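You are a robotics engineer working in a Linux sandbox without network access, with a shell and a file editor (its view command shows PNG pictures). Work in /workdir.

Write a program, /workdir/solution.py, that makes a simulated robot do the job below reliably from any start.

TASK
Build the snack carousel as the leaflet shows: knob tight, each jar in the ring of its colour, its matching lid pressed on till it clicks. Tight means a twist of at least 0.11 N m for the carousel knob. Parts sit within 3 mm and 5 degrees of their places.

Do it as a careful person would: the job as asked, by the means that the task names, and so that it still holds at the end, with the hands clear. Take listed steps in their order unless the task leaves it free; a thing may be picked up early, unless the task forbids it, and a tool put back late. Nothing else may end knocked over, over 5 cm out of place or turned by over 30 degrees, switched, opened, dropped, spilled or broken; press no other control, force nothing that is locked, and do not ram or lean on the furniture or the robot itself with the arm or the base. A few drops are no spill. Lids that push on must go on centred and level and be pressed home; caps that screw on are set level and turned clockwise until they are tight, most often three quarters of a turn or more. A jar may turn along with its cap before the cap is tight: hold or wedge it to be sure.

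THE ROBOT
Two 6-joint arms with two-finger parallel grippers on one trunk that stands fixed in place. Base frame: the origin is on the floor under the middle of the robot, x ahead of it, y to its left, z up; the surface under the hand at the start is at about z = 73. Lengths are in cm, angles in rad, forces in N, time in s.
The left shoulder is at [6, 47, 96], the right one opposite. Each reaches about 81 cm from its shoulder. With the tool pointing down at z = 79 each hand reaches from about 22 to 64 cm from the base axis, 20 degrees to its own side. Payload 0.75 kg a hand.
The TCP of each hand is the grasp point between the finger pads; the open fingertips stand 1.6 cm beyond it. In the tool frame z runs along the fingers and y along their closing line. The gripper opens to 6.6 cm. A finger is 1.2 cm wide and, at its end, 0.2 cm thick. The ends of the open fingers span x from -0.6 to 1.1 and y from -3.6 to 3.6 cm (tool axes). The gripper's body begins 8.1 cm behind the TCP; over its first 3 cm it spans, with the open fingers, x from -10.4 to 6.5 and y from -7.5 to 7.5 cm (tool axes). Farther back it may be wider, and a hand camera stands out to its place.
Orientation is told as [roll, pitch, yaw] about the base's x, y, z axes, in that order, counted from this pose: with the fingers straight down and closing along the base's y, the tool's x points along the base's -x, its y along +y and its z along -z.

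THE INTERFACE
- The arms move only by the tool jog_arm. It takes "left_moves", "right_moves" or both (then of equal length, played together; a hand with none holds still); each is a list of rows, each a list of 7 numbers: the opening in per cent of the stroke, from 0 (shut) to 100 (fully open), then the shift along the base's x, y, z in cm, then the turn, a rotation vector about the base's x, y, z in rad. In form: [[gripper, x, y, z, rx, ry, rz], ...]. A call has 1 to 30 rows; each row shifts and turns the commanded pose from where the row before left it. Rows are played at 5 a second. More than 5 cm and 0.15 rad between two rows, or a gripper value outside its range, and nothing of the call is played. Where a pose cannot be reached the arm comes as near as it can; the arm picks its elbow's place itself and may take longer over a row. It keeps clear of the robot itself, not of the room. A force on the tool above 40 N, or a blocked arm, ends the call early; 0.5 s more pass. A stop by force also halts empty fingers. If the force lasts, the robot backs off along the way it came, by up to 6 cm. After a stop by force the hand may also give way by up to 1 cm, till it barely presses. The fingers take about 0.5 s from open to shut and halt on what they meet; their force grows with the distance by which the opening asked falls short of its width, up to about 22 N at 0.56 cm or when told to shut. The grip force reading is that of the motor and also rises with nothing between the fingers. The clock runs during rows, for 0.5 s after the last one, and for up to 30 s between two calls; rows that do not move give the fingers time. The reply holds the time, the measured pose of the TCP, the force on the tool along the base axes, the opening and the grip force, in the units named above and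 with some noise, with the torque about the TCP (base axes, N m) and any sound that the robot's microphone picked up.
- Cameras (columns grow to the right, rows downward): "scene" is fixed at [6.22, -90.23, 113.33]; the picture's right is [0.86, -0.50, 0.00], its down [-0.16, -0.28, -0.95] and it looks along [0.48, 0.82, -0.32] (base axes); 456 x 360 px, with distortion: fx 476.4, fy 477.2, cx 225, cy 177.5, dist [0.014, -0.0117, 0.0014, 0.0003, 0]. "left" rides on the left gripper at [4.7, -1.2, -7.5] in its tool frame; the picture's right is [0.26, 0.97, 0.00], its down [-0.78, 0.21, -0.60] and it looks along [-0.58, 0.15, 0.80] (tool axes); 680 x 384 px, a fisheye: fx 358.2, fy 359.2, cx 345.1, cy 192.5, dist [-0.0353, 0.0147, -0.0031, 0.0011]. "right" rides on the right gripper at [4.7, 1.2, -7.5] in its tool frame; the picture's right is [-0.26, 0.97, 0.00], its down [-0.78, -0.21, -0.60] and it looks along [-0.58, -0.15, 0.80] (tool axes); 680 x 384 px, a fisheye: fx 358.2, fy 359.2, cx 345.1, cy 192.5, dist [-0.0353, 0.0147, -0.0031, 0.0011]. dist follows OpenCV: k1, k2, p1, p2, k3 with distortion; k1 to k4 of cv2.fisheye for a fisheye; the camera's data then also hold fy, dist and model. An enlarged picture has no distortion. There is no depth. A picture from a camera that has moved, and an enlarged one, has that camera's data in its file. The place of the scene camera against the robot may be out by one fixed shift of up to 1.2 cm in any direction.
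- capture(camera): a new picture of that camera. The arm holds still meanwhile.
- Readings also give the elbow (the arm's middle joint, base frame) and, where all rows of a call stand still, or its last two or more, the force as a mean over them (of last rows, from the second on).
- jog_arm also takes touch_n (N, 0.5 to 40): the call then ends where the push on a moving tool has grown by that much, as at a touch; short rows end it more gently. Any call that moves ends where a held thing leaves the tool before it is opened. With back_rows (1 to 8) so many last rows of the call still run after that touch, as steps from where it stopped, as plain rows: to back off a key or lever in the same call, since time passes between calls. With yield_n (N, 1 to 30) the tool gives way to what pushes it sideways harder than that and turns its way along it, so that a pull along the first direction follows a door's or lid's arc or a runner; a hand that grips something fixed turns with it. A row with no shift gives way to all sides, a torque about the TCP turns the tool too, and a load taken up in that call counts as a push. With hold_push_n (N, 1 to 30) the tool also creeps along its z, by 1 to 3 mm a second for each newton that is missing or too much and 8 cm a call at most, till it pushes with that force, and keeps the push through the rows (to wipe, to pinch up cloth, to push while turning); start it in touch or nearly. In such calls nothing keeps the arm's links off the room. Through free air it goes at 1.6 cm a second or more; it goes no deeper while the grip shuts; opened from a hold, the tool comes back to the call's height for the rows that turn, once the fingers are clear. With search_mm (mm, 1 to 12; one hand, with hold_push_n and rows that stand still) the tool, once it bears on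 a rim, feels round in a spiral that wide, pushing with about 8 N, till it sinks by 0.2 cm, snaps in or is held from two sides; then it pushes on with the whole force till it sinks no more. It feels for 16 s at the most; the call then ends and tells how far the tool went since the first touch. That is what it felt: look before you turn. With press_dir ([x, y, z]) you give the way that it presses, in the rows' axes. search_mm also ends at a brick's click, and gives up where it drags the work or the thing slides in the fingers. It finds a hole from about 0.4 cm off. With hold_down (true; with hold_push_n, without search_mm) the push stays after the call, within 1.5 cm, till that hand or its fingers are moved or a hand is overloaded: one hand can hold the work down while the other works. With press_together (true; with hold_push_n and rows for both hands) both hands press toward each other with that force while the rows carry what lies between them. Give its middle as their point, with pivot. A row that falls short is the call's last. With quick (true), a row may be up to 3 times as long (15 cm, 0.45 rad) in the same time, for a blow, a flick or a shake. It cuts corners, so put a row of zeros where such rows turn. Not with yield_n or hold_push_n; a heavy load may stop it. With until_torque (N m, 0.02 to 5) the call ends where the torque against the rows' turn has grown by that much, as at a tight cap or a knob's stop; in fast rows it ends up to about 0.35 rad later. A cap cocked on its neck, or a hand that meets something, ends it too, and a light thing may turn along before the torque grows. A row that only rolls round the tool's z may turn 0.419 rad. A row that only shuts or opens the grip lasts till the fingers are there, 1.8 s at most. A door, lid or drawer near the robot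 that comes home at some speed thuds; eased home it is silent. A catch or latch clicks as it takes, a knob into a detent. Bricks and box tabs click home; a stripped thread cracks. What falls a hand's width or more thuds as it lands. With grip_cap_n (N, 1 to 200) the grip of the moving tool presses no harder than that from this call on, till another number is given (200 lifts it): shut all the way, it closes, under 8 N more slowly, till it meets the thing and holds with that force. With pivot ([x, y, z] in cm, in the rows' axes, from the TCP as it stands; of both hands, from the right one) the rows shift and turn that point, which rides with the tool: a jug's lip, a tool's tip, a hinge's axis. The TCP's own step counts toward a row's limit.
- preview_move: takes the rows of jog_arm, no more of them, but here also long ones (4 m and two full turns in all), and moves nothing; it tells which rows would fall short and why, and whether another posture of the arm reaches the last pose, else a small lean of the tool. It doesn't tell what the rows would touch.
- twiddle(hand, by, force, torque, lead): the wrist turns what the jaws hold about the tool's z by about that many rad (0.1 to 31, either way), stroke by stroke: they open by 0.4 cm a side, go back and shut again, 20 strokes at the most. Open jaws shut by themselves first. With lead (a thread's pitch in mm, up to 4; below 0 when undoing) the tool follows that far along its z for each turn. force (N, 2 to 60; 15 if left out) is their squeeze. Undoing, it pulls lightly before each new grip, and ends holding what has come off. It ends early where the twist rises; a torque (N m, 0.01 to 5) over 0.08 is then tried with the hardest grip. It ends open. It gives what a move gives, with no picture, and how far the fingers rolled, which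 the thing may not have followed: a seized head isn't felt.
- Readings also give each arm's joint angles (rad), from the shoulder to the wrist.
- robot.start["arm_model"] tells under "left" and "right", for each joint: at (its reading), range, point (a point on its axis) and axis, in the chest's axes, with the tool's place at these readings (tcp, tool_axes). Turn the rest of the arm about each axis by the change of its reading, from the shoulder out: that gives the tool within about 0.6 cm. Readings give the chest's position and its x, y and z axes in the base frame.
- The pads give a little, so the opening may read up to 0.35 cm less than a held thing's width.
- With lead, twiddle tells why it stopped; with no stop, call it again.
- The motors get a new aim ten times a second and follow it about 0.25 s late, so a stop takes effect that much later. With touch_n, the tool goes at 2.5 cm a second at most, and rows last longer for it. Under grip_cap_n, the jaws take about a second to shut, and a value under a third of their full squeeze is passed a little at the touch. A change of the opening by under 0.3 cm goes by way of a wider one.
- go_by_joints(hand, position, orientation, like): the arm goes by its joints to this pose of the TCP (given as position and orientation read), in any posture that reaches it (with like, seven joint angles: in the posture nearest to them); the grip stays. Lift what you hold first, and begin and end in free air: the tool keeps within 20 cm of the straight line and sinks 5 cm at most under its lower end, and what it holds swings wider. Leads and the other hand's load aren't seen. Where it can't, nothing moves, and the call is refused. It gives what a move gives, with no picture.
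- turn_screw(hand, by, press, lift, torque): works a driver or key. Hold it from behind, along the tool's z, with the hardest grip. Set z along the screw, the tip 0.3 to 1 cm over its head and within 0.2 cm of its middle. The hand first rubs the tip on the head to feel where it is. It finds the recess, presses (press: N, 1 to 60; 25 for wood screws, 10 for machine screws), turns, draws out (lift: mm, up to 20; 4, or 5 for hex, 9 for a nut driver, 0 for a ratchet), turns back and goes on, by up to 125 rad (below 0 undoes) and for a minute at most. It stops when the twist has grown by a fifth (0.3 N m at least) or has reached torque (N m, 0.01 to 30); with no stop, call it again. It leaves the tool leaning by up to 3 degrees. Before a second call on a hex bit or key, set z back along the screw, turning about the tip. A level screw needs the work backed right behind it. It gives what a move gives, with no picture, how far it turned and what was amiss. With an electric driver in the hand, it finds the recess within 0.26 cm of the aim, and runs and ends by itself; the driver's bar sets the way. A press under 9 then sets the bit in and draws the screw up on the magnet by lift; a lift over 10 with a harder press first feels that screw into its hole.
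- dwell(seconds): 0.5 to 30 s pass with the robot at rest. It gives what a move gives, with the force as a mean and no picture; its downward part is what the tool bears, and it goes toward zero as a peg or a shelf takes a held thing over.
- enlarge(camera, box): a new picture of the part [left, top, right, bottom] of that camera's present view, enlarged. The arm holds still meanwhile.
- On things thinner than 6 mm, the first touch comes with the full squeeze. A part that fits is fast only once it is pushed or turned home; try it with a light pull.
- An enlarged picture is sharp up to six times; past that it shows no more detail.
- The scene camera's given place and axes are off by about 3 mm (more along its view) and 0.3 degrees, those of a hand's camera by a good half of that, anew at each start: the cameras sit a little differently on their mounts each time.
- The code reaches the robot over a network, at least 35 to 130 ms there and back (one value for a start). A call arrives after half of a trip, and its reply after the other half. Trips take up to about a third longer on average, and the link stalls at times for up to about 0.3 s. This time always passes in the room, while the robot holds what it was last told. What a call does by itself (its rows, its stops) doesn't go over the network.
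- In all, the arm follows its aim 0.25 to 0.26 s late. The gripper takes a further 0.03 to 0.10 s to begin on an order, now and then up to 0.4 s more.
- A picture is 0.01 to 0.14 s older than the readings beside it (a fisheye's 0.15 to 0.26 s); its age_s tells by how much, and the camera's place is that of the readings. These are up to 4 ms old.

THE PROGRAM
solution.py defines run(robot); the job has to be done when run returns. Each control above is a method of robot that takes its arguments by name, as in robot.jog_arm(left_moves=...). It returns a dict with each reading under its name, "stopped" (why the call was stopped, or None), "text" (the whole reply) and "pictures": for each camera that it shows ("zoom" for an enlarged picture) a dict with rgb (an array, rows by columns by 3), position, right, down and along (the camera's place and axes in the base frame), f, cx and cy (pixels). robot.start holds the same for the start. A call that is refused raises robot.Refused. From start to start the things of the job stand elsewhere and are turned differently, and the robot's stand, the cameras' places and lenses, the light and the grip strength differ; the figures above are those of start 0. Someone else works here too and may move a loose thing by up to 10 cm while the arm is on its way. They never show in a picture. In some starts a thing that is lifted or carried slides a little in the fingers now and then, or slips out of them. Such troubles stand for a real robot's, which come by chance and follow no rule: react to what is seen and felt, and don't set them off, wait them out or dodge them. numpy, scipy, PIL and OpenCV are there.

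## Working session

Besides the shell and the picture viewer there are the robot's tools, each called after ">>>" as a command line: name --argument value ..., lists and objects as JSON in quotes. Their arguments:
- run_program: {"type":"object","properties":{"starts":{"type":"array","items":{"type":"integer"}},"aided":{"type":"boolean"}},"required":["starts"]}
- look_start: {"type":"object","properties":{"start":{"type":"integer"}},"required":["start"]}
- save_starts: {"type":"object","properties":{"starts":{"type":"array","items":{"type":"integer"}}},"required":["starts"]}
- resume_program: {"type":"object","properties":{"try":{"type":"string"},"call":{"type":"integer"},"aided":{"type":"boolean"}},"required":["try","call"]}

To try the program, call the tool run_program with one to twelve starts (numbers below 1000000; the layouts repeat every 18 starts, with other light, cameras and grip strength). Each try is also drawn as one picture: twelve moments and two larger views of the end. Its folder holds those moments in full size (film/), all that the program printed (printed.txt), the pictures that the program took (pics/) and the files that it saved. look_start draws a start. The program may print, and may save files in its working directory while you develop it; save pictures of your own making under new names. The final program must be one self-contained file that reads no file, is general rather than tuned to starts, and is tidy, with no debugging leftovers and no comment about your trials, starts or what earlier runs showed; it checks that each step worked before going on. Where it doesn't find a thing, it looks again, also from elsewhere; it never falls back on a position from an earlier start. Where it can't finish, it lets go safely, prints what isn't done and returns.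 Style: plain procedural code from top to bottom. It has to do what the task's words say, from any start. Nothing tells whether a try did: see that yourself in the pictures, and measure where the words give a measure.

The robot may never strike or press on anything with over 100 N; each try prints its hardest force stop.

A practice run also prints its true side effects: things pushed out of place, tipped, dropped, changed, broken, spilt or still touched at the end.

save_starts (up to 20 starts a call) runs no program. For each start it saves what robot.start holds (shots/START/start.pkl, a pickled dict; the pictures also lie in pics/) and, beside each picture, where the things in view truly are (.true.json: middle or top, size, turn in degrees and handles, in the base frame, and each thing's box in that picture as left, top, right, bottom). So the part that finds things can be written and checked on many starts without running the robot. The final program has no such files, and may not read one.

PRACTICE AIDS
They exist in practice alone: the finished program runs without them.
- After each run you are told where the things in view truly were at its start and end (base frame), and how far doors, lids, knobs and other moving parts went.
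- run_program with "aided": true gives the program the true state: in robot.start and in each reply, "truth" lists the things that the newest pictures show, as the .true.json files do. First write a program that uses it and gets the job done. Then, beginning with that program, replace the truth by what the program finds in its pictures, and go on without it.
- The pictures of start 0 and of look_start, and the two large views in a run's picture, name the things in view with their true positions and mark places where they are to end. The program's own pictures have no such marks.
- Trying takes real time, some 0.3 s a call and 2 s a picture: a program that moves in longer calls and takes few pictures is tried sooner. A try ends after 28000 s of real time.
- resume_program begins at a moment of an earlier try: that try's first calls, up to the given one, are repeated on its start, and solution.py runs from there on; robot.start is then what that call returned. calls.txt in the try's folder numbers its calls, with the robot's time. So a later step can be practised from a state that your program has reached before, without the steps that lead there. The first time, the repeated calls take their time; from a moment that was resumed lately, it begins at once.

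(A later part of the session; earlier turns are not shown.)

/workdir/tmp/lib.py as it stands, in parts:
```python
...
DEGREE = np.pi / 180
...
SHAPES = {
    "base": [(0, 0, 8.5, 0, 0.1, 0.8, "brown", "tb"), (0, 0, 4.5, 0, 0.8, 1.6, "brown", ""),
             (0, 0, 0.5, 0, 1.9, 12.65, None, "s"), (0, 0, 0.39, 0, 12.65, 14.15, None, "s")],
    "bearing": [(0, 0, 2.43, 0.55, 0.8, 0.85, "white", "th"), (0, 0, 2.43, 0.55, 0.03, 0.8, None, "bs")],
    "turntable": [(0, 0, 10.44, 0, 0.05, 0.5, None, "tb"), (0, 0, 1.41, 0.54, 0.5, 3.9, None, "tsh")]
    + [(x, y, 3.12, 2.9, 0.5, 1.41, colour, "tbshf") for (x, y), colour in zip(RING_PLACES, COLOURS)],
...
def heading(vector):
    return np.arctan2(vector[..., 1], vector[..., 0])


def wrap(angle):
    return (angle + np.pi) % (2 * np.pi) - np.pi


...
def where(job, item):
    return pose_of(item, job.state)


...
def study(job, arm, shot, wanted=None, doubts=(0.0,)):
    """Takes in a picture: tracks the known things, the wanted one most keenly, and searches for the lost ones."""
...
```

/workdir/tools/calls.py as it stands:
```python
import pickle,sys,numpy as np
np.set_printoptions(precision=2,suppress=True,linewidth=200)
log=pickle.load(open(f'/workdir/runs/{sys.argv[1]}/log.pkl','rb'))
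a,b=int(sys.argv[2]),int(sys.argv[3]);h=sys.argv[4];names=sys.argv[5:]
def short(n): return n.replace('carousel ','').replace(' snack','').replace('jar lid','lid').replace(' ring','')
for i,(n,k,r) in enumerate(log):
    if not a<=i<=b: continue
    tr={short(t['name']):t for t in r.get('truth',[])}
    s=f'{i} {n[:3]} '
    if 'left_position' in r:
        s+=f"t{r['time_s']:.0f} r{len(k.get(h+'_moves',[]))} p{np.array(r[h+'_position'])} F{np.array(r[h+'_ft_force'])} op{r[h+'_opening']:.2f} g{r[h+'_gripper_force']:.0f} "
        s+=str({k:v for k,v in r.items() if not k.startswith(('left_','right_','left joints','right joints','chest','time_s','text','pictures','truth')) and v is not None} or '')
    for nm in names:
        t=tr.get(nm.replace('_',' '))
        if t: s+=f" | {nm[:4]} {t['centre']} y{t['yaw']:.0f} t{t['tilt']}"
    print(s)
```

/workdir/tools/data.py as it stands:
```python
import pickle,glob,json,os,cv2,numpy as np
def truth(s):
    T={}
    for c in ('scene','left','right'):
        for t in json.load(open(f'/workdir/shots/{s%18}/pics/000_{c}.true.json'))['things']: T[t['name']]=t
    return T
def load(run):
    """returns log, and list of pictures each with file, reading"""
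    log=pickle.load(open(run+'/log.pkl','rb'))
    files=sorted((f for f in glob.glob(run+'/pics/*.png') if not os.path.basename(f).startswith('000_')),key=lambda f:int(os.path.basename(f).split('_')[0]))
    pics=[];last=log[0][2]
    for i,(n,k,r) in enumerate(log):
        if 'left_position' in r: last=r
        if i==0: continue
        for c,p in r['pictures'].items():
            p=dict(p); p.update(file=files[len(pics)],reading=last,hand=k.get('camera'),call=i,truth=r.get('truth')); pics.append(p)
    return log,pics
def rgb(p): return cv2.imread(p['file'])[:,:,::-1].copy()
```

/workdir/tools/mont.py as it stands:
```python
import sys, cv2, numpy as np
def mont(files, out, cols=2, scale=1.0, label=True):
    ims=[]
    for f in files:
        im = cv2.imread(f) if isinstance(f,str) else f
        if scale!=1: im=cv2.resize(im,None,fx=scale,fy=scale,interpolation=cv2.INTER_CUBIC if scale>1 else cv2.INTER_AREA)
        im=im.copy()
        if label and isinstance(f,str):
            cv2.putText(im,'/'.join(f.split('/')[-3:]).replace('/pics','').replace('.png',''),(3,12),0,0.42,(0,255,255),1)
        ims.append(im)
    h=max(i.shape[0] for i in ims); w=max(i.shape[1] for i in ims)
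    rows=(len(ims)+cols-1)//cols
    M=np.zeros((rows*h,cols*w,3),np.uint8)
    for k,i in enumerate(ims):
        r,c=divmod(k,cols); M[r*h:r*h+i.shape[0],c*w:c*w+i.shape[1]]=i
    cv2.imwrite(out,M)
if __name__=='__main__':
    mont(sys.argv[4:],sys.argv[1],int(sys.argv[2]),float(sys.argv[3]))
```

View /workdir/runs/022_start6/film.png

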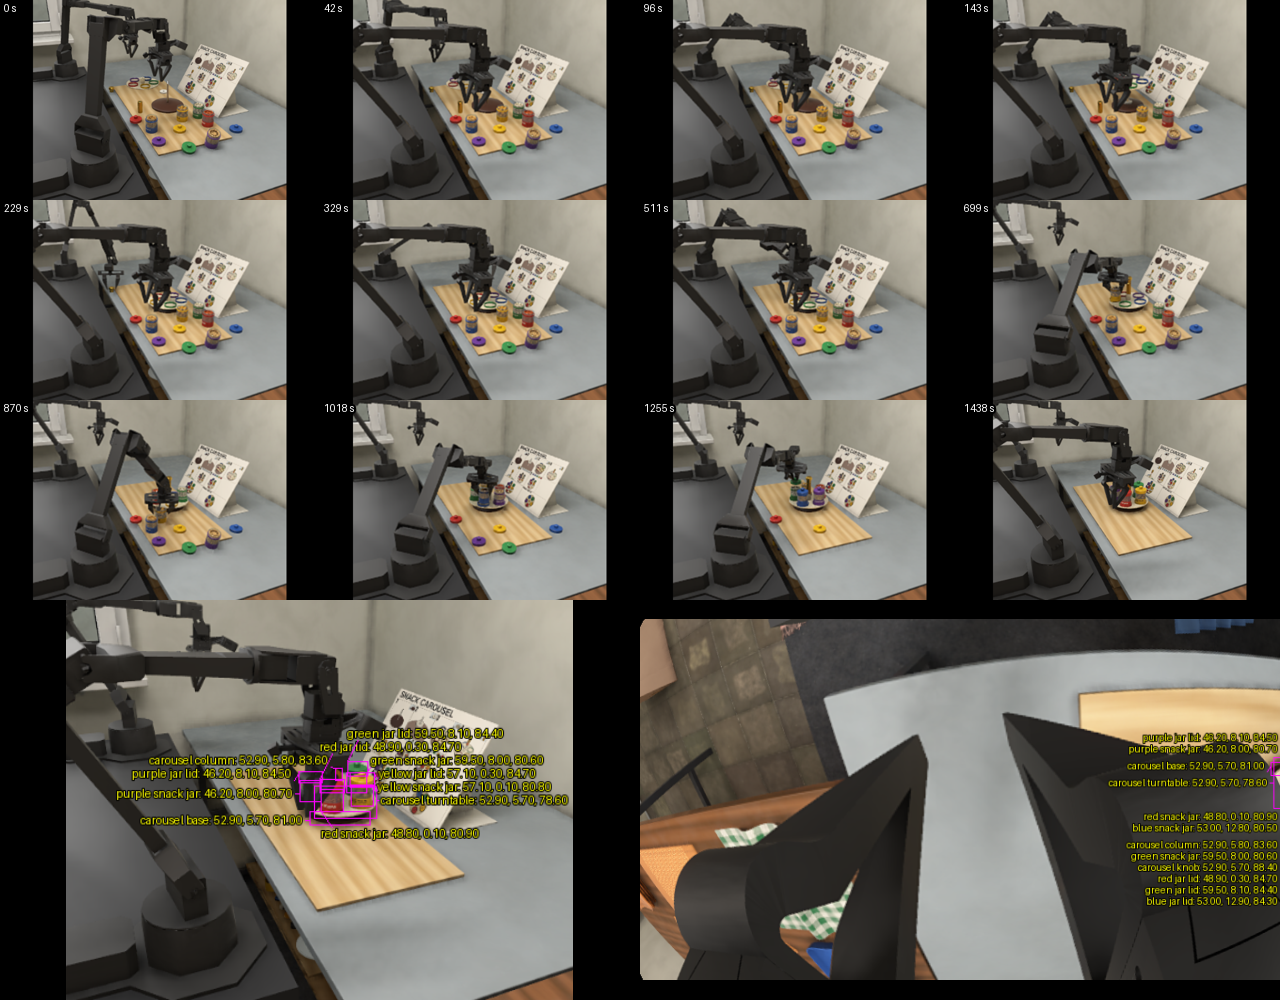

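```bash
cd /workdir && cat > tools/basepath.py <<'E'
"""calls at which a thing's true pose changed"""
import pickle,sys,numpy as np
def short(n): return n.replace('carousel ','').replace(' snack','').replace('jar lid','lid').replace(' ring','')
log=pickle.load(open(f'/workdir/runs/{sys.argv[1]}/log.pkl','rb'));nm=sys.argv[2].replace('_',' ') if sys.argv[2:] else 'base';last=None;o=[]
for i,(n,k,r) in enumerate(log):
    t={short(t['name']):t for t in r.get('truth',[])}.get(nm)
    if t:
        v=np.r_[t['centre'],t['yaw']/10]
        if last is None or np.abs(v-last).max()>.15: o.append(f"{i}:{t['centre']} y{t['yaw']:.0f}");last=v
print(' '.join(o))
E
python3 tools/basepath.py 022_start6; python3 tools/basepath.py 022_start3; sed -n '/take @296/,/take @387/p' runs/022_start6/printed.txt; python3 tools/calls.py 022_start6 303 340 right yellow_jar turntable | cut -c1-170
```

```text
0:[52.0, 5.0, 81.0] y-90 292:[52.3, 5.3, 81.0] y-93 293:[52.8, 5.7, 81.0] y-101
0:[52.0, 0.0, 81.0] y-90 300:[52.2, -0.1, 81.0] y-91
> take @296 right yellow jar [60. 30.]
  look 299 r bo tu reja yeja grja co kn | miss []
  look 301 r bo tu reja yeja grja co kn | miss []
> advance @304 
> bring_over @304 right 50.0
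  look 306 r yeja bo tu | miss []
  look 308 r yeja bo kn | miss []
< bring_over misfit [0.13 1.41 0.16] lag 0.01  err [ 0.13  0.39 -0.07] tilt 3
  look 340 r yeja tu | miss []
Setback: the yellow jar caught on its way down.
> recover @340
> advance @340 
> bring_over @340 right 50.0
  look 342 r yeja bo tu | miss []
  look 344 r yeja tu | miss []
< bring_over misfit [0.1  0.95 0.22] lag 0.01  err [0.2  0.35 0.07] tilt 2
  look 376 r yeja tu | miss []
Setback: the yellow jar caught on its way down.
> recover @376
> set_aside @376 right
  look 378 r yeja bo reli grja co | miss []
  look 387 r bo reli yeli reja yeja grja co kn | miss []
> advance @387 
> take @387 right green jar [60. 30.]
303 jog t610 r2 p[ 52.4  -11.12  79.  ] F[-6.3 -3.5  3.6] op5.28 g33  | yell [52.5, -11.4, 77.4] y-106 t0 | turn [52.8, 5.7, 78.6] y-170 t2
304 jog t611 r5 p[ 52.24 -11.23  81.27] F[ 0.7 -1.5 -4.6] op5.28 g33  | yell [52.3, -11.5, 79.7] y-106 t0 | turn [52.8, 5.7, 78.6] y-170 t2
305 jog t616 r21 p[45.84  6.04 85.02] F[0.4 0.1 1.9] op5.28 g33  | yell [45.9, 5.8, 83.5] y-116 t2 | turn [52.8, 5.7, 78.6] y-170 t2
306 cap  | yell [45.9, 5.8, 83.5] y-116 t2 | turn [52.8, 5.7, 78.6] y-170 t2
307 jog t620 r4 p[45.88  5.58 83.86] F[ -9.6 -10.9  -0.6] op5.28 g33  | yell [45.9, 5.3, 82.3] y-116 t4 | turn [52.8, 5.7, 78.6] y-170 t2
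308 cap  | yell [45.9, 5.3, 82.3] y-116 t4 | turn [52.8, 5.7, 78.6] y-170 t2
309 jog t623 r3 p[45.8   5.62 83.6 ] F[1.1 1.9 0.8] op5.28 g33  | yell [45.8, 5.4, 82.1] y-116 t3 | turn [52.8, 5.7, 78.6] y-170 t2
310 jog t624 r3 p[45.78  5.66 83.38] F[4.8 6.6 0.1] op5.28 g33  | yell [45.8, 5.4, 81.8] y-116 t3 | turn [52.8, 5.7, 78.6] y-170 t2
311 jog t626 r3 p[45.85  5.87 83.97] F[ 4.6  6.7 -4. ] op5.28 g33  | yell [45.8, 5.7, 82.4] y-116 t3 | turn [52.8, 5.7, 78.6] y-170 t2
312 jog t627 r3 p[45.71  5.86 83.81] F[ 8.6 12.7 -2.9] op5.28 g33  | yell [45.7, 5.7, 82.3] y-116 t3 | turn [52.8, 5.7, 78.6] y-170 t2
313 jog t628 r4 p[45.8   5.6  83.19] F[1.  3.4 2.8] op5.28 g33  | yell [45.8, 5.4, 81.7] y-116 t3 | turn [52.8, 5.7, 78.6] y-170 t2
314 jog t630 r4 p[45.86  5.67 83.16] F[-0.4 -1.   4.8] op5.28 g33  | yell [45.8, 5.5, 81.6] y-116 t3 | turn [52.8, 5.7, 78.7] y-170 t2
315 jog t631 r4 p[45.97  5.77 83.13] F[0.5 0.7 6.6] op5.28 g33  | yell [46.0, 5.6, 81.6] y-116 t2 | turn [52.8, 5.7, 78.7] y-171 t2
316 jog t632 r4 p[45.79  5.58 83.36] F[-0.9 -1.2 -4.4] op5.28 g33  | yell [45.8, 5.4, 81.8] y-116 t3 | turn [52.8, 5.7, 78.7] y-170 t2
317 jog t634 r4 p[45.76  5.67 83.15] F[-3.  -5.5  3.9] op5.28 g33  | yell [45.8, 5.5, 81.6] y-116 t3 | turn [52.8, 5.7, 78.7] y-171 t2
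318 jog t635 r4 p[45.79  5.75 83.13] F[-4.8 -8.9  7.1] op5.28 g33  | yell [45.8, 5.5, 81.6] y-116 t3 | turn [52.8, 5.7, 78.7] y-171 t2
319 jog t636 r4 p[45.93  5.37 83.23] F[ 7.8 12.  -3.2] op5.28 g33  | yell [45.9, 5.2, 81.7] y-116 t3 | turn [52.8, 5.7, 78.7] y-171 t2
320 jog t638 r4 p[46.07  5.54 83.18] F[-2.7 -1.4  5.1] op5.28 g33  | yell [46.1, 5.4, 81.6] y-116 t2 | turn [52.8, 5.7, 78.7] y-171 t2
321 jog t639 r4 p[46.15  5.64 83.14] F[3.2 5.2 7. ] op5.28 g33  | yell [46.1, 5.4, 81.6] y-116 t2 | turn [52.8, 5.7, 78.7] y-172 t2
322 jog t640 r4 p[45.93  5.74 83.32] F[ -8.7 -13.4   0.9] op5.28 g33  | yell [45.9, 5.5, 81.8] y-116 t3 | turn [52.8, 5.7, 78.7] y-172 t2
323 jog t642 r4 p[45.97  5.9  83.13] F[1.9 1.9 5.2] op5.28 g33  | yell [46.0, 5.7, 81.6] y-116 t3 | turn [52.8, 5.7, 78.7] y-172 t2
324 jog t643 r4 p[46.04  6.01 83.14] F[3.2 4.5 6.6] op5.28 g33  | yell [46.0, 5.8, 81.6] y-116 t2 | turn [52.8, 5.7, 78.7] y-173 t2
325 jog t645 r4 p[45.66  5.55 83.22] F[11.  15.1 -3.5] op5.28 g33  | yell [45.7, 5.3, 81.7] y-116 t3 | turn [52.8, 5.7, 78.7] y-172 t2
326 jog t646 r4 p[45.72  5.68 83.17] F[0.8 0.3 3.7] op5.28 g33  | yell [45.7, 5.5, 81.6] y-116 t3 | turn [52.8, 5.7, 78.7] y-173 t2
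327 jog t647 r4 p[45.74  5.76 83.11] F[ -6.6 -11.    7.1] op5.28 g33  | yell [45.7, 5.6, 81.6] y-116 t2 | turn [52.8, 5.7, 78.7] y-173 t2
328 jog t649 r4 p[46.29  5.53 83.88] F[-2.5 -2.8 -4. ] op5.28 g33  | yell [46.3, 5.4, 82.3] y-117 t3 | turn [52.8, 5.7, 78.7] y-173 t2
329 jog t650 r4 p[45.92  5.95 84.4 ] F[-1.2 -1.2 -1.3] op5.28 g33  | yell [45.9, 5.8, 82.9] y-116 t3 | turn [52.8, 5.7, 78.7] y-173 t2
330 jog t652 r4 p[45.81  5.84 83.48] F[ 0.7 -0.9  2.1] op5.28 g33  | yell [45.8, 5.6, 82.0] y-116 t3 | turn [52.8, 5.7, 78.7] y-173 t2
331 jog t653 r4 p[45.78  5.88 83.19] F[-0.3 -1.   2.3] op5.28 g33  | yell [45.8, 5.7, 81.6] y-116 t3 | turn [52.8, 5.7, 78.7] y-173 t2
332 jog t654 r4 p[45.8   5.98 83.15] F[-0.5 -0.9  4.4] op5.28 g32  | yell [45.8, 5.8, 81.6] y-116 t3 | turn [52.8, 5.7, 78.7] y-174 t2
333 jog t656 r4 p[45.8   6.14 83.12] F[-1.7 -3.2  6.3] op5.28 g33  | yell [45.8, 5.9, 81.6] y-116 t2 | turn [52.8, 5.7, 78.6] y-174 t2
334 jog t657 r4 p[45.81  5.39 83.21] F[ 9.4 14.1 -3.6] op5.28 g33  | yell [45.8, 5.2, 81.7] y-117 t3 | turn [52.8, 5.7, 78.7] y-174 t2
335 jog t658 r4 p[45.93  5.54 83.16] F[2.4 4.6 5.2] op5.28 g33  | yell [45.9, 5.4, 81.6] y-116 t2 | turn [52.8, 5.7, 78.6] y-175 t2
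336 jog t660 r4 p[45.97  5.59 83.15] F[-7.5 -9.   5.7] op5.28 g33  | yell [46.0, 5.4, 81.6] y-116 t2 | turn [52.8, 5.7, 78.6] y-175 t2
337 jog t661 r4 p[46.18  5.8  83.2 ] F[-10.3 -12.9  -0.2] op5.28 g34  | yell [46.2, 5.6, 81.7] y-117 t3 | turn [52.8, 5.7, 78.7] y-175 t2
338 jog t663 r4 p[46.28  5.9  83.15] F[ -8.3 -10.4   3.5] op5.28 g33  | yell [46.3, 5.7, 81.6] y-116 t3 | turn [52.8, 5.7, 78.6] y-175 t2
339 jog t664 r4 p[46.33  5.97 83.16] F[0.  0.7 6.5] op5.28 g33  | yell [46.3, 5.8, 81.6] y-116 t2 | turn [52.8, 5.7, 78.6] y-175 t2
340 cap  | yell [46.3, 5.8, 81.6] y-116 t2 | turn [52.8, 5.7, 78.6] y-175 t2
```

```bash
cd /workdir && python3 tools/calls.py 022_start6 278 296 left base knob turntable | cut -c1-200; python3 - <<'E'
import pickle
log=pickle.load(open('/workdir/runs/022_start6/log.pkl','rb'))
print([r['left_moment'][2] for n,k,r in log[255:295] if 'left_moment' in r])
E
cd tools; cat ov.py; OMP_NUM_THREADS=1 python3 ov.py 022_start6 296 299 306 340
```

```text
278 jog t565 r3 p[51.76  4.87 89.42] F[ 10.7 -12.7  -1.7] op5.60 g0  | base [52.1, 5.0, 81.0] y-91 t0 | knob [52.1, 5.0, 88.4] y-31 t0 | turn [52.1, 5.0, 78.6] y-160 t2
279 jog t566 r2 p[51.75  4.88 89.44] F[-0.6  3.1 -0.4] op3.20 g33  | base [52.1, 5.0, 81.0] y-91 t0 | knob [52.1, 5.0, 88.4] y-31 t0 | turn [52.1, 5.0, 78.6] y-160 t2
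280 jog t568 r4 p[51.76  4.93 89.47] F[ 10.1 -12.6   0.4] op3.20 g32  | base [52.1, 5.0, 81.0] y-91 t0 | knob [52.1, 5.0, 88.4] y-40 t0 | turn [52.1, 5.0, 78.6] y-160 t2
281 jog t569 r4 p[51.75  4.98 89.51] F[ 6.3 -8.4 -0.3] op3.20 g33  | base [52.1, 5.0, 81.0] y-91 t0 | knob [52.1, 5.0, 88.4] y-49 t0 | turn [52.1, 5.0, 78.6] y-160 t2
282 jog t570 r4 p[51.76  5.03 89.55] F[  7.  -10.   -0.2] op3.20 g33  | base [52.1, 5.0, 81.0] y-91 t0 | knob [52.1, 5.0, 88.4] y-58 t0 | turn [52.1, 5.0, 78.6] y-160 t2
283 jog t572 r4 p[51.8   5.06 89.63] F[ 6.4 -9.2 -0.1] op3.20 g33  | base [52.1, 5.0, 81.0] y-91 t0 | knob [52.1, 5.0, 88.4] y-68 t0 | turn [52.1, 5.0, 78.6] y-160 t2
284 jog t573 r5 p[51.85  5.1  89.71] F[ 6.7 -8.5  0.6] op3.20 g33  | base [52.1, 5.0, 81.0] y-91 t0 | knob [52.1, 5.0, 88.4] y-77 t0 | turn [52.1, 5.0, 78.6] y-160 t2
285 jog t575 r5 p[51.93  5.15 89.79] F[ 8.2 -9.5 -1.6] op3.20 g33  | base [52.1, 5.0, 81.0] y-91 t0 | knob [52.1, 5.0, 88.4] y-86 t0 | turn [52.1, 5.0, 78.6] y-160 t2
286 jog t577 r5 p[52.04  5.23 89.85] F[ 2.3 -3.8 -0.1] op3.20 g34  | base [52.1, 5.0, 81.0] y-91 t0 | knob [52.1, 5.0, 88.4] y-96 t0 | turn [52.1, 5.0, 78.6] y-160 t2
287 jog t578 r5 p[52.12  5.27 89.87] F[-7.4  4.  -0.1] op3.20 g33  | base [52.1, 5.0, 81.0] y-91 t0 | knob [52.1, 5.0, 88.4] y-105 t0 | turn [52.1, 5.0, 78.6] y-160 t2
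288 jog t580 r5 p[52.19  5.28 89.84] F[-6.1  2.9  0.5] op3.20 g33  | base [52.1, 5.0, 81.0] y-91 t0 | knob [52.1, 5.0, 88.4] y-115 t0 | turn [52.1, 5.0, 78.6] y-160 t2
289 jog t581 r4 p[52.22  5.28 89.85] F[-7.7  2.4 -0.3] op3.20 g33  | base [52.1, 5.0, 81.0] y-91 t0 | knob [52.1, 5.0, 88.4] y-124 t0 | turn [52.1, 5.0, 78.6] y-160 t2
290 jog t582 r4 p[52.25  5.27 89.87] F[-9.6  4.6  0.3] op3.20 g33  | base [52.1, 5.0, 81.0] y-91 t0 | knob [52.1, 5.0, 88.4] y-133 t0 | turn [52.1, 5.0, 78.6] y-160 t2
291 jog t584 r4 p[52.28  5.23 89.88] F[-11.6   6.    0. ] op3.20 g33  | base [52.1, 5.0, 81.0] y-91 t0 | knob [52.1, 5.0, 88.4] y-142 t0 | turn [52.1, 5.0, 78.6] y-160 t2
292 jog t585 r4 p[52.47  5.41 89.86] F[-14.9   8.1  -0.3] op3.20 g33  | base [52.3, 5.3, 81.0] y-93 t0 | knob [52.3, 5.3, 88.4] y-151 t0 | turn [52.3, 5.3, 78.7] y-162 t2
293 jog t587 r4 p[52.99  5.8  89.88] F[-15.    7.3   0.5] op3.20 g33  | base [52.8, 5.7, 81.0] y-101 t0 | knob [52.8, 5.7, 88.4] y-159 t0 | turn [52.8, 5.7, 78.6] y-170 t2
294 jog t588 r2 p[52.94  5.76 89.88] F[-14.1   7.8   0.8] op5.60 g0  | base [52.8, 5.7, 81.0] y-101 t0 | knob [52.8, 5.7, 88.4] y-159 t0 | turn [52.8, 5.7, 78.6] y-170 t2
295 jog t590 r6 p[53.48  8.16 93.54] F[ 3.5 -1.4 -3.1] op5.60 g0  | base [52.8, 5.7, 81.0] y-101 t0 | knob [52.8, 5.7, 88.4] y-159 t0 | turn [52.8, 5.7, 78.6] y-170 t2
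296 cap  | base [52.8, 5.7, 81.0] y-101 t0 | knob [52.8, 5.7, 88.4] y-159 t0 | turn [52.8, 5.7, 78.6] y-170 t2
[0.16, 0.14, -0.01, -0.14, -0.06, 0.18, 0.14, 0.17, 0.16, 0.08, 0.1, 0.08, 0.09, 0.12, 0.1, 0.09, 0.12, 0.15, 0.14, 0.07, -0.11, 0.02, -0.11, 0.16, 0.13, 0.1, 0.13, 0.13, 0.11, 0.06, 0.09, 0.12, 0.12, 0.2, 0.3, 0.27, 0.78, 0.1]
"""ov.py run calls... [-c cols] [-s scale] [-raw]: overlays of looks of a dev run -> tmp/a.png"""
from show import *
import glob
a=sys.argv[1:];opt={'-c':2,'-s':1.0}
for k in opt:
    if k in a: i=a.index(k);opt[k]=float(a[i+1]);del a[i:i+2]
raw='-raw' in a;a=[x for x in a if x!='-raw']
run=glob.glob('/workdir/runs/'+a[0]+'*')[0];ims=[]
for n in a[1:]:
    job=pickle.load(open(f'{run}/jobs/at{n}.pkl','rb'));pre=pickle.load(open(f'{run}/jobs/pre{n}.pkl','rb'));hand,shot,wanted,tr=pickle.load(open(f'{run}/jobs/shot{n}.pkl','rb'))
    seen=[k for k,t in job.things.items() if t.sightings>pre.things[k].sightings]
    im=cv2.resize(shot['rgb'][:,:,::-1],None,fx=opt['-s'],fy=opt['-s']) if raw else overlay(job,job.arms[hand],shot,seen,opt['-s'])
    im=np.ascontiguousarray(im);cv2.putText(im,n,(4,16),0,.55,(0,255,255),2);ims.append(im)
mont(ims,'/workdir/tmp/a.png',int(opt['-c']),1)
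```

View /workdir/tmp/a.png

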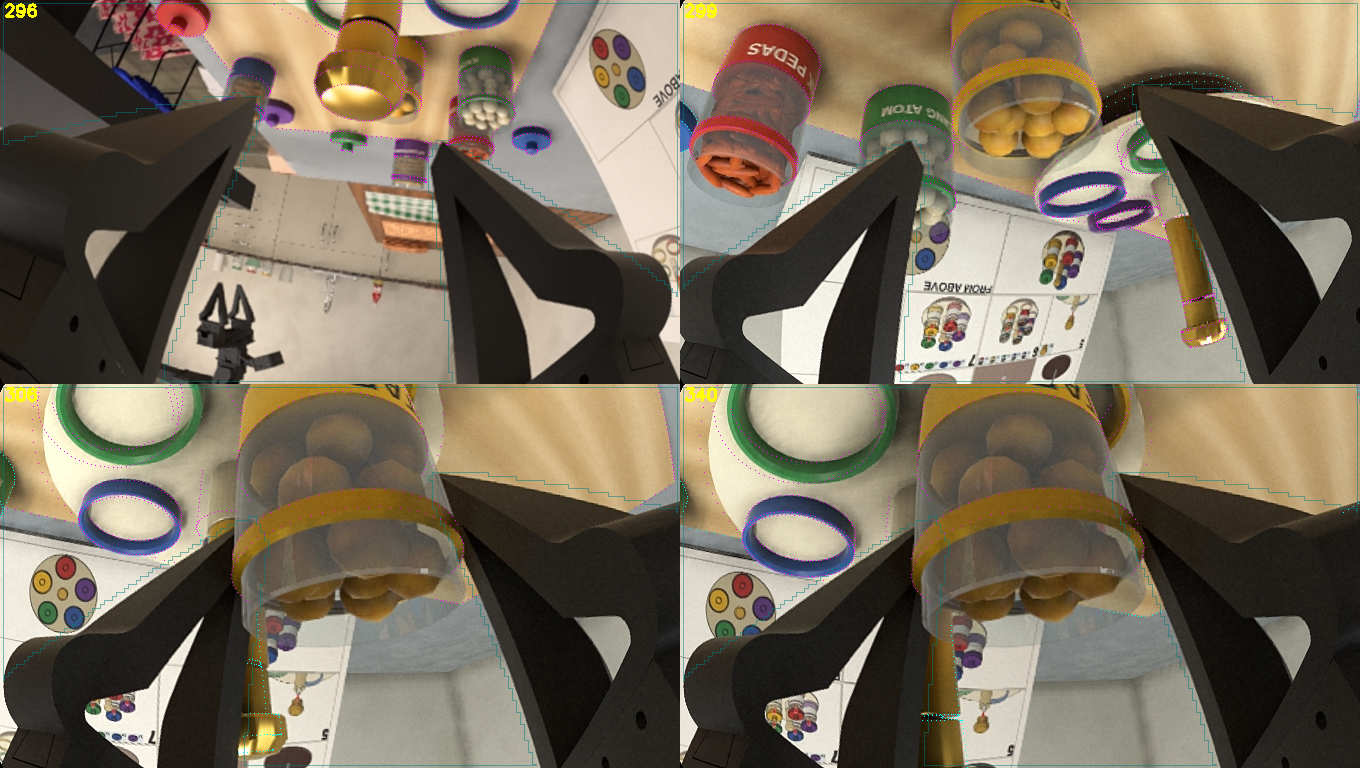

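```bash
cd /workdir/tools && cat > rp.py <<'E'
"""helpers for replaying dev runs"""
from show import *
import glob,os
def rundir(r): return sorted(glob.glob('/workdir/runs/'+r+'*'),key=len)[0]
def looks(r): return sorted(int(os.path.basename(f)[4:-4]) for f in glob.glob(rundir(r)+'/jobs/shot*.pkl'))
def refresh(job):
    for t in job.things.values():
        sh=lib.SHAPES.get(t.kind,[]);t.drums=np.array([d[:6] for d in sh]);t.edges=[d[7] for d in sh];t.paints=[t.colour if d[6]=='own' else d[6] for d in sh]
    job.__dict__.setdefault('surveying',False)
    return job
def get(r,n,which='pre'):
    job=refresh(pickle.load(open(f'{rundir(r)}/jobs/{which}{n}.pkl','rb')));hand,shot,wanted,tr=pickle.load(open(f'{rundir(r)}/jobs/shot{n}.pkl','rb'))
    return job,job.arms[hand],shot,[job.things[w] for w in wanted],tr
def redo(r,n):
    job,arm,shot,w,tr=get(r,n);seen=study(job,arm,shot,w[0] if w else None,job.doubts)
    return job,arm,shot,seen,{short(x['name']):x for x in tr or []}
E
cat > scores.py <<'E'
"""scores.py run thing a b: fit scores of a thing in the looks of a run"""
from rp import *
F=[];ti=lib.take_in
def spy(job,pic,t,fit): F.append((t.name,fit));return ti(job,pic,t,fit)
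lib.take_in=spy
r,nm,a,b=sys.argv[1],sys.argv[2].replace('_',' '),int(sys.argv[3]),int(sys.argv[4]);o=[]
for n in looks(r):
    if a<=n<=b:
        F.clear();job,arm,shot,seen,TT=redo(r,n)
        for k,f in F:
            if k==nm: o.append('%d:%.2f/s%.0f/v%.0f'%(n,f.score,f.surprise,100*f.shown)+('(%.0f)'%(wrap(heading(where(job,job.things[k])[:3,0])-(TT[k]['yaw']-90)*DEGREE)*57.3) if k=='turntable' and k in TT else ''))
print(' '.join(o))
E
export OMP_NUM_THREADS=1; python3 scores.py 022_start6 turntable 230 720 > /tmp/o1 & python3 scores.py 022_start1 turntable 280 620 > /tmp/o2; wait; cat /tmp/o1 /tmp/o2
```

```text
241:0.80/s0/v7(0) 259:0.83/s0/v7(0) 277:0.79/s0/v8(0) 296:0.55/s0/v11(8) 299:0.37/s3/v44(7) 301:0.41/s1/v39(7) 306:0.32/s1/v32(6) 340:0.43/s12/v31(3) 342:0.43/s1/v32(4) 344:0.44/s0/v33(4) 376:0.46/s11/v32(4) 389:0.35/s8/v23(2) 391:0.54/s9/v11(2) 400:0.31/s3/v25(2) 402:0.31/s1/v24(2) 409:0.64/s10/v24(-0) 412:0.69/s1/v46(0) 414:0.56/s2/v23(0) 421:0.60/s4/v67(0) 423:0.57/s0/v24(0) 429:0.61/s2/v78(0) 431:0.73/s3/v11(0) 441:0.66/s2/v31(0) 443:0.69/s0/v29(0) 452:0.68/s1/v31(0) 455:0.67/s1/v39(-0) 457:0.54/s1/v64(-0) 459:0.54/s1/v56(-0) 465:0.77/s0/v9(-0) 467:0.80/s1/v10(0) 473:0.76/s1/v11(-0) 476:0.77/s1/v21(-0) 478:0.62/s2/v26(-0) 485:0.66/s2/v42(-0) 487:0.50/s5/v22(0) 493:0.62/s1/v58(-0) 502:0.69/s5/v20(-0) 504:0.69/s3/v20(-0) 513:0.74/s1/v20(0) 516:0.68/s0/v30(0) 518:0.57/s1/v22(0) 524:0.62/s0/v50(1) 526:0.56/s1/v36(1) 528:0.56/s1/v35(0) 534:0.68/s4/v18(1) 536:0.72/s1/v19(1) 545:0.74/s1/v20(-0) 548:0.68/s0/v23(0) 551:0.60/s6/v4(0) 562:0.76/s1/v7(0) 564:0.76/s2/v8(0) 586:0.77/s2/v10(-0) 595:0.74/s1/v10(0) 598:0.58/s2/v40(0) 600:0.45/s2/v19(0) 611:0.62/s2/v3(-0) 613:0.69/s3/v5(-0) 622:0.73/s0/v7(-1) 632:0.66/s0/v5(-0) 647:0.56/s7/v10(-0) 649:0.62/s2/v7(-0) 680:0.71/s2/v8(0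) 682:0.64/s3/v11(0) 684:0.66/s1/v9(0) 695:0.71/s1/v7(0) 704:0.65/s3/v7(-0) 706:0.64/s1/v18(-0) 713:0.65/s2/v28(0) 715:0.60/s2/v17(0)
297:0.75/s4/v11(2) 300:0.58/s5/v17(0) 302:0.64/s2/v13(0) 308:0.60/s4/v16(0) 310:0.62/s1/v17(0) 319:0.62/s1/v20(0) 322:0.66/s1/v43(0) 324:0.59/s2/v34(0) 326:0.61/s2/v23(0) 331:0.67/s2/v20(0) 333:0.66/s1/v20(0) 340:0.68/s0/v22(0) 343:0.61/s0/v48(-0) 345:0.52/s3/v25(-0) 352:0.55/s2/v62(0) 354:0.52/s0/v25(0) 360:0.58/s0/v66(-0) 362:0.53/s0/v85(-0) 364:0.56/s1/v56(-0) 369:0.66/s2/v17(-0) 371:0.62/s0/v17(-0) 378:0.65/s0/v19(-0) 381:0.65/s0/v38(0) 394:0.67/s3/v18(0) 396:0.66/s2/v19(0) 405:0.64/s1/v22(0) 408:0.67/s0/v27(1) 410:0.55/s5/v22(0) 415:0.52/s6/v45(-1) 417:0.57/s0/v23(-1) 423:0.53/s1/v48(0) 425:0.52/s1/v35(0) 427:0.54/s1/v35(0) 433:0.70/s2/v19(0) 435:0.70/s2/v18(0) 444:0.72/s1/v15(0) 447:0.62/s1/v36(1) 449:0.63/s2/v27(1) 451:0.69/s3/v13(1) 460:0.70/s2/v16(1) 462:0.71/s1/v17(1) 471:0.74/s0/v20(0) 481:0.59/s0/v28(1) 483:0.55/s2/v14(1) 485:0.55/s3/v14(0) 491:0.68/s1/v13(0) 493:0.64/s1/v11(0) 502:0.69/s0/v15(1) 512:0.59/s2/v7(-0) 522:0.50/s2/v14(0) 524:0.51/s1/v14(0) 533:0.62/s0/v14(0) 543:0.45/s1/v17(-0) 545:0.63/s2/v22(-0) 550:0.43/s3/v28(-0) 552:0.58/s3/v23(-0) 558:0.53/s2/v26(0) 568:0.70/s4/v15(1) 570:0.70/s2/v15(1) 579:0.73/s1/v19(1) 588:0.53/s0/v28(-0) 598:0.61/s1/v6(-0) 600:0.63/s1/v8(-0) 606:0.64/s1/v13(0) 615:0.63/s0/v7(-0)
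```

```bash
cd /workdir/tools && export OMP_NUM_THREADS=1; sed -n '/take @21 /,/take @63/p;/take @101/,/take @166/p' ../runs/022_start3/printed.txt | cut -c1-110;  sed -n '/take @21 /,/take @58/p;/take @632/,/recover @680/p' ../runs/022_start6/printed.txt | cut -c1-110; python3 ov.py 022_start3 25 113 115 493; cp ../tmp/a.png ../tmp/b.png; python3 ov.py 022_start6 31 33 649 680
```

```text
> take @21 left bearing [-150.   35.]
  look 23 l bo ba tu reli grli puli yeja be kn | miss []
  look 25 l bo ba reli yeli be | miss []
Setback: the bearing stands otherwise than planned.
> recover @25
  look 28 l bo ba tu reli grja be | miss []
> advance @28 
> take @28 left bearing [40. 35.]
  look 30 l bo ba tu reli grja blja be | miss []
  look 33 l bo ba tu be kn | miss []
  look 35 l bo ba tu be kn | miss []
> advance @38 
> bring_over @38 left -40.0
  look 40 l be bo ba grli puli reja blja | miss []
  look 42 l be bo ba grli puli reja blja | miss []
< bring_over misfit [ 0.09 12.59  0.23] lag 0.02  err [0.01 0.07 0.04] tilt 1
  look 55 l be bo ba tu yeli puli reja | miss []
< ease_down misfit [0.07 9.57 0.1 ] lag -0.18  err [-0.02  0.06  0.02] tilt 1
< slide_down misfit [0.03 0.21 0.14] lag 0.11  err [-0.11  0.03  0.06] tilt 1
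  look 63 l bo ba tu yeli yeja be | miss []
< check_seated misfit [ 0.05 -0.07  2.71] lag -0.07  err [-0.03  0.05 -0.02] tilt 4
> advance @63 
> take @63 left turntable [10. 35.]
> take @101 left column [50. 35.]
  look 103 l bo ba tu reli yeli grli blli puli reja yeja grja blja co kn puja | miss []
  look 105 l bo co kn | miss []
  look 107 l bo co kn | miss []
> advance @110 
> bring_over @110 left -50.0
  look 113 l co bo grli puli reja blja | miss []
  look 115 l co bo grli puli reja blja | miss []
Setback: the carousel is not where it was.
> recover @115
> view_carousel @115 right
  look 118 r bo ba tu grli | miss []
> advance @118 
> bring_over @118 left -50.0
  look 121 l co bo grli puli reja blja | miss []
  look 123 l co bo grli puli reja blja | miss []
Setback: the carousel is not where it was.
> recover @123
> set_aside @123 left
  look 125 l co bo tu | miss []
  look 134 l bo tu co | miss []
> advance @134 
> take @134 left column [10. 35.]
  look 136 l bo tu co | miss []
  look 138 l bo tu co | miss []
  look 140 l bo tu co | miss []
> advance @143 
> bring_over @143 left -50.0
  look 145 l co bo grli puli reja blja | miss []
  look 147 l co bo tu grli puli reja blja | miss []
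< bring_over misfit [0.35 8.59 0.81] lag 0.06  err [0.02 0.01 0.17] tilt 1
  look 160 l co bo tu yeli grli puli reja blja | miss []
< ease_down misfit [0.06 4.44 0.34] lag -0.49  err [ 0.05 -0.03  0.02] tilt 1
< slide_down misfit [0.07 0.05 0.07] lag -0.05  err [-0.03 -0.02  0.03] tilt 0
  look 166 l bo ba tu yeli puli reja yeja blja co | miss []
< check_seated misfit [ 0.01 -0.02  0.81] lag -0.09  err [ 0.05 -0.01 -0.04] tilt 1
> advance @166 
> take @166 left knob [60. 35.]
> take @21 left bearing [ 0. 25.]
  look 23 l bo ba tu be | miss []
  look 25 l bo ba tu be | miss []
> advance @29 
> bring_over @29 left -40.0
  look 31 l be bo ba yeli grli yeja grja puja | miss []
  look 33 l bo ba yeli grli yeja grja puja | miss []
Setback: the bearing is not where it should be.
> recover @33
> advance @33 
> bring_over @33 left -40.0
  look 35 l be bo ba yeli grli yeja grja puja | miss []
  look 37 l be bo ba yeli grli yeja | miss []
< bring_over misfit [ 0.06 12.76  0.06] lag -0.03  err [ 0.05 -0.04  0.01] tilt 0
  look 50 l be bo ba yeli grli yeja | miss []
< ease_down misfit [0.04 9.7  0.16] lag -0.04  err [-0.02  0.04 -0.05] tilt 0
< slide_down misfit [0.16 1.02 0.44] lag 0.92  err [ 0.1  -0.12 -0.03] tilt 0
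  look 58 l bo ba yeli grja be | miss []
< check_seated misfit [ 0.04 -0.05  1.92] lag -0.09  err [-0.03  0.02 -0.  ] tilt 4
> advance @58 
> take @58 left turntable [40. 25.]
> take @632 right green lid [-90.  40.]
  look 635 r bo grli | miss []
  look 637 r bo grli | miss []
  look 639 r bo grli | miss []
> advance @644 
> bring_over @644 right 50.0
  look 647 r grli bo tu blli puli reja co kn | miss []
  look 649 r grli bo tu blli puli reja co | miss []
< bring_over misfit [0.09 1.51 0.24] lag 0.05 snap err [-0.15  0.18  0.11] tilt 1
  look 680 r grli bo tu blli puli reja co | miss []
Setback: the green lid caught on its way down.
> recover @680
```

View /workdir/tmp/b.png

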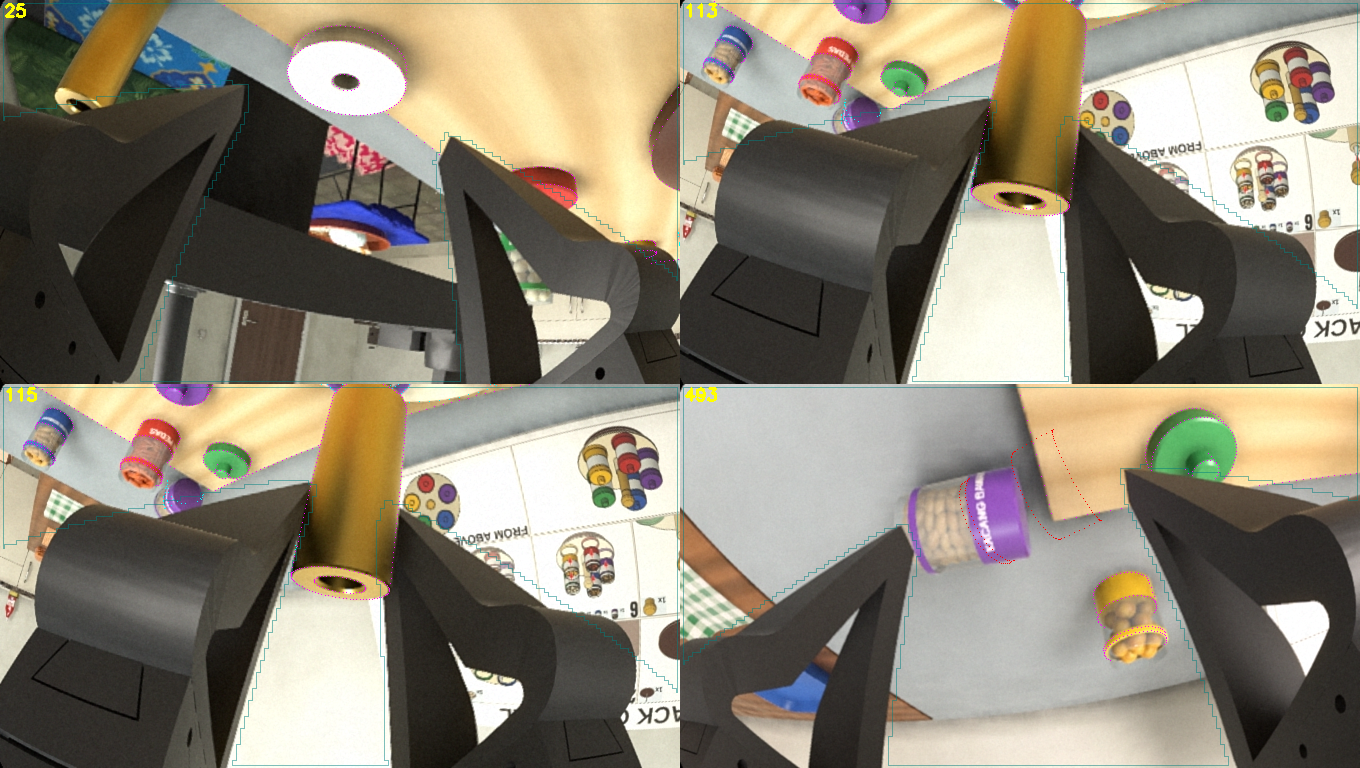

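View /workdir/tmp/a.png

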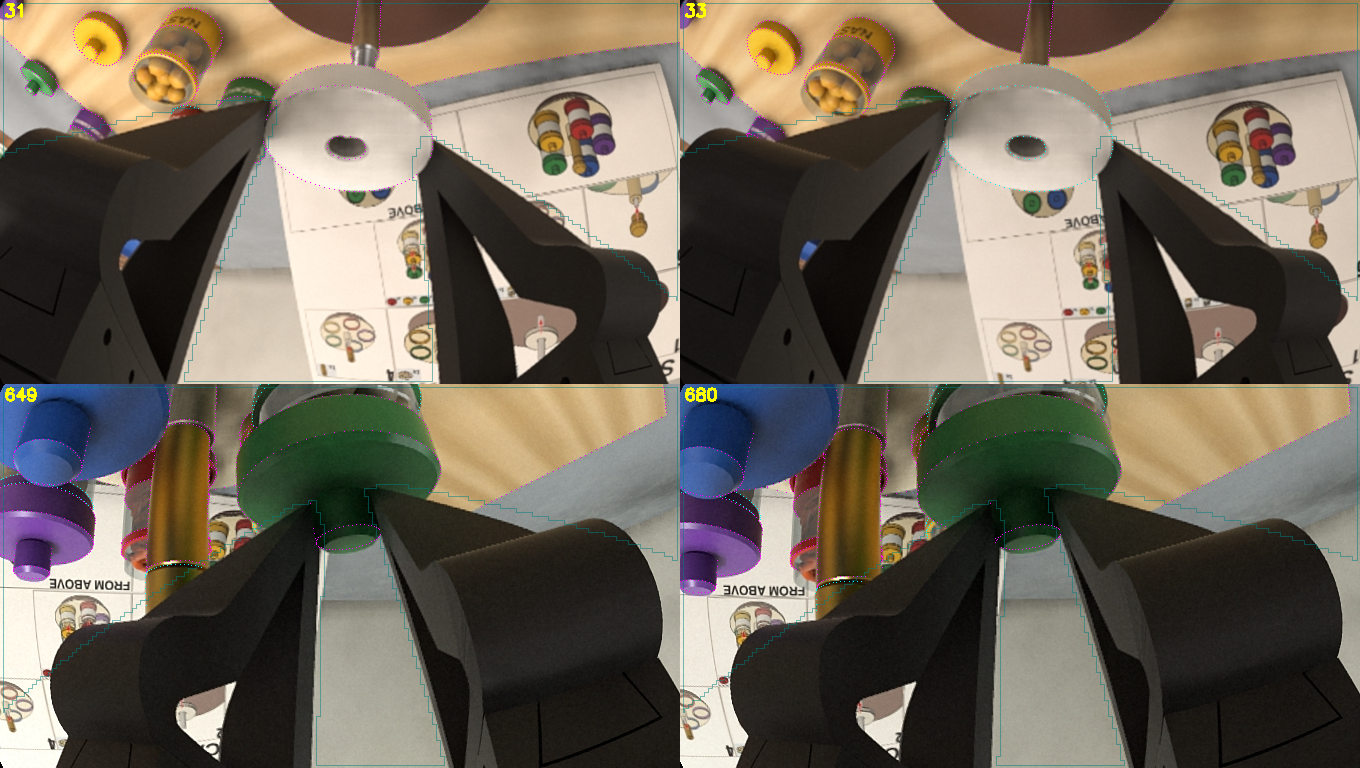

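```bash
cd /workdir && python3 tools/calls.py 022_start6 650 700 right green_lid green_jar | cut -c1-175 | sed -e 's/op1.[0-9]* g3. //; s/ jog t[0-9]*//' | awk 'NR<20 || NR>32'
```

```text
650 r3 p[46.15  8.78 87.17] F[-4.1 -6.6  0.7]  | gree [46.7, 9.2, 85.6] y128 t2 | gree [46.8, 9.2, 80.7] y177 t2
651 r3 p[46.5   8.66 87.82] F[ 8.9 12.6 -1.1]  | gree [47.1, 9.1, 86.2] y128 t1 | gree [46.8, 9.1, 80.7] y177 t2
652 r3 p[46.14  8.81 87.12] F[-5.8 -9.3  1.2]  | gree [46.7, 9.2, 85.5] y128 t2 | gree [46.8, 9.1, 80.7] y177 t2
653 r4 p[46.53  8.72 87.57] F[-3.2 -1.8 -3.5]  | gree [47.1, 9.1, 86.0] y128 t1 | gree [46.8, 9.2, 80.7] y177 t2
654 r4 p[46.53  9.03 87.72] F[3.7 3.8 1.2]  | gree [47.2, 9.5, 86.1] y128 t0 | gree [46.8, 9.2, 80.7] y177 t2
655 r4 p[46.45  9.13 88.39] F[ 1.4  1.6 -2.8]  | gree [47.1, 9.6, 86.8] y128 t1 | gree [46.8, 9.2, 80.7] y177 t2
656 r4 p[46.72  8.87 89.15] F[-0.9 -0.9 -4.8]  | gree [47.3, 9.3, 87.6] y128 t1 | gree [46.8, 9.2, 80.7] y177 t2
657 r4 p[46.66  9.24 89.88] F[ -9.1 -13.   -0.8]  | gree [47.3, 9.7, 88.3] y128 t1 | gree [46.8, 9.2, 80.7] y177 t2
658 r4 p[46.46  9.03 90.51] F[10.1 14.3 -1.9]  | gree [47.1, 9.5, 88.9] y128 t1 | gree [46.8, 9.2, 80.7] y177 t2
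659 r4 p[46.41  9.01 90.13] F[1.4 0.  2.7]  | gree [47.0, 9.4, 88.6] y128 t1 | gree [46.8, 9.2, 80.7] y177 t2
660 r4 p[46.85  8.86 90.74] F[ -9.3 -12.2  -1.7]  | gree [47.5, 9.3, 89.2] y128 t1 | gree [46.8, 9.2, 80.7] y177 t2
661 r4 p[46.83  8.74 90.  ] F[3.7 4.2 2.2]  | gree [47.5, 9.2, 88.4] y128 t1 | gree [46.8, 9.2, 80.7] y177 t2
662 r4 p[46.86  8.75 89.75] F[2.  4.2 2.1]  | gree [47.5, 9.2, 88.2] y128 t1 | gree [46.8, 9.2, 80.7] y177 t2
663 r4 p[46.89  8.77 89.49] F[-0.7 -0.4  2.5]  | gree [47.5, 9.2, 87.9] y128 t1 | gree [46.8, 9.2, 80.7] y177 t2
664 r4 p[46.94  8.73 89.21] F[0.8 1.7 3.6]  | gree [47.5, 9.2, 87.6] y128 t1 | gree [46.8, 9.2, 80.7] y177 t2
665 r4 p[46.93  8.75 88.83] F[1.5 2.1 3.3]  | gree [47.5, 9.2, 87.3] y128 t1 | gree [46.8, 9.2, 80.7] y177 t2
666 r4 p[46.89  8.69 88.35] F[-1.2 -1.1  1.9]  | gree [47.5, 9.1, 86.8] y128 t1 | gree [46.8, 9.2, 80.7] y177 t2
667 r4 p[46.87  8.65 87.91] F[1.1 3.  2.8]  | gree [47.5, 9.1, 86.3] y128 t1 | gree [46.8, 9.2, 80.7] y177 t2
668 r4 p[46.91  8.69 87.46] F[-0.7 -1.8  2. ]  | gree [47.5, 9.1, 85.9] y128 t1 | gree [46.8, 9.2, 80.7] y177 t2
682 cap  | gree [47.3, 9.7, 87.2] y128 t0 | gree [47.0, 9.4, 80.6] y175 t2
683 r4 p[46.54  9.03 88.13] F[10.2 12.6 -1.9]  | gree [47.2, 9.5, 86.6] y128 t1 | gree [47.0, 9.4, 80.6] y175 t2
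684 cap  | gree [47.2, 9.5, 86.6] y128 t1 | gree [47.0, 9.4, 80.6] y175 t2
685 r4 p[46.46  9.02 87.05] F[3.2 1.9 3.3]  | gree [47.1, 9.4, 85.5] y128 t1 | gree [47.0, 9.4, 80.6] y175 t2
686 r3 p[46.37  8.99 87.44] F[-0.8 -0.8 -4.7]  | gree [47.0, 9.4, 85.9] y128 t1 | gree [47.0, 9.4, 80.6] y175 t2
687 r3 p[46.44  8.95 87.39] F[ -9.3 -12.4  -0.5]  | gree [47.1, 9.4, 85.8] y128 t1 | gree [47.0, 9.4, 80.6] y175 t2
688 r4 p[46.62  8.72 86.97] F[0.8 1.9 2.6]  | gree [47.2, 9.1, 85.4] y128 t1 | gree [47.0, 9.4, 80.6] y175 t2
689 r4 p[46.65  8.83 86.96] F[0.4 0.  4. ]  | gree [47.3, 9.3, 85.4] y128 t0 | gree [47.0, 9.5, 80.5] y175 t2
690 r4 p[46.73  8.95 86.96] F[-0.1 -0.5  6.6]  | gree [47.4, 9.4, 85.4] y128 t0 | gree [47.1, 9.6, 80.5] y174 t2
691 r4 p[46.22  9.16 87.35] F[-0.8 -1.4 -4.7]  | gree [46.9, 9.6, 85.8] y128 t1 | gree [47.1, 9.5, 80.6] y174 t2
692 r4 p[46.19  9.13 86.94] F[-1.7 -3.2  3.1]  | gree [46.8, 9.6, 85.4] y128 t1 | gree [47.1, 9.5, 80.6] y174 t2
693 r4 p[46.21  9.18 86.56] F[2. 1. 2.]  | gree [46.8, 9.6, 85.0] y128 t1 | gree [46.9, 9.5, 80.6] y173 t2
694 r4 p[46.19  9.16 86.15] F[-1.6 -1.   3.4]  | gree [46.8, 9.6, 84.6] y128 t1 | gree [46.9, 9.5, 80.6] y173 t2
695 cap  | gree [46.8, 9.6, 84.6] y128 t1 | gree [46.9, 9.5, 80.6] y173 t2
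696 r2 p[46.18  9.15 86.08] F[ 0.3 -1.6  5.1]  | gree [46.8, 9.6, 84.5] y128 t1 | gree [46.8, 9.5, 80.5] y173 t2
697 r2 p[46.18  9.15 86.07] F[1.3 1.2 6. ]  | gree [46.8, 9.6, 84.5] y128 t1 | gree [46.8, 9.5, 80.5] y173 t2
698 r2 p[46.17  9.13 86.04] F[2.1 3.5 8.1]  | gree [46.8, 9.5, 84.5] y128 t1 | gree [46.8, 9.4, 80.5] y174 t2
699 r2 p[46.12  9.07 85.93] F[ 4.   7.5 12. ] {'heard': 'snap'} | gree [46.7, 9.5, 84.4] y128 t1 | gree [46.8, 9.4, 80.5] y174 t2
700 r1 p[46.11  9.1  85.93] F[5.  8.4 4.9]  | gree [46.7, 9.5, 84.4] y128 t2 | gree [46.8, 9.4, 80.5] y174 t2
```

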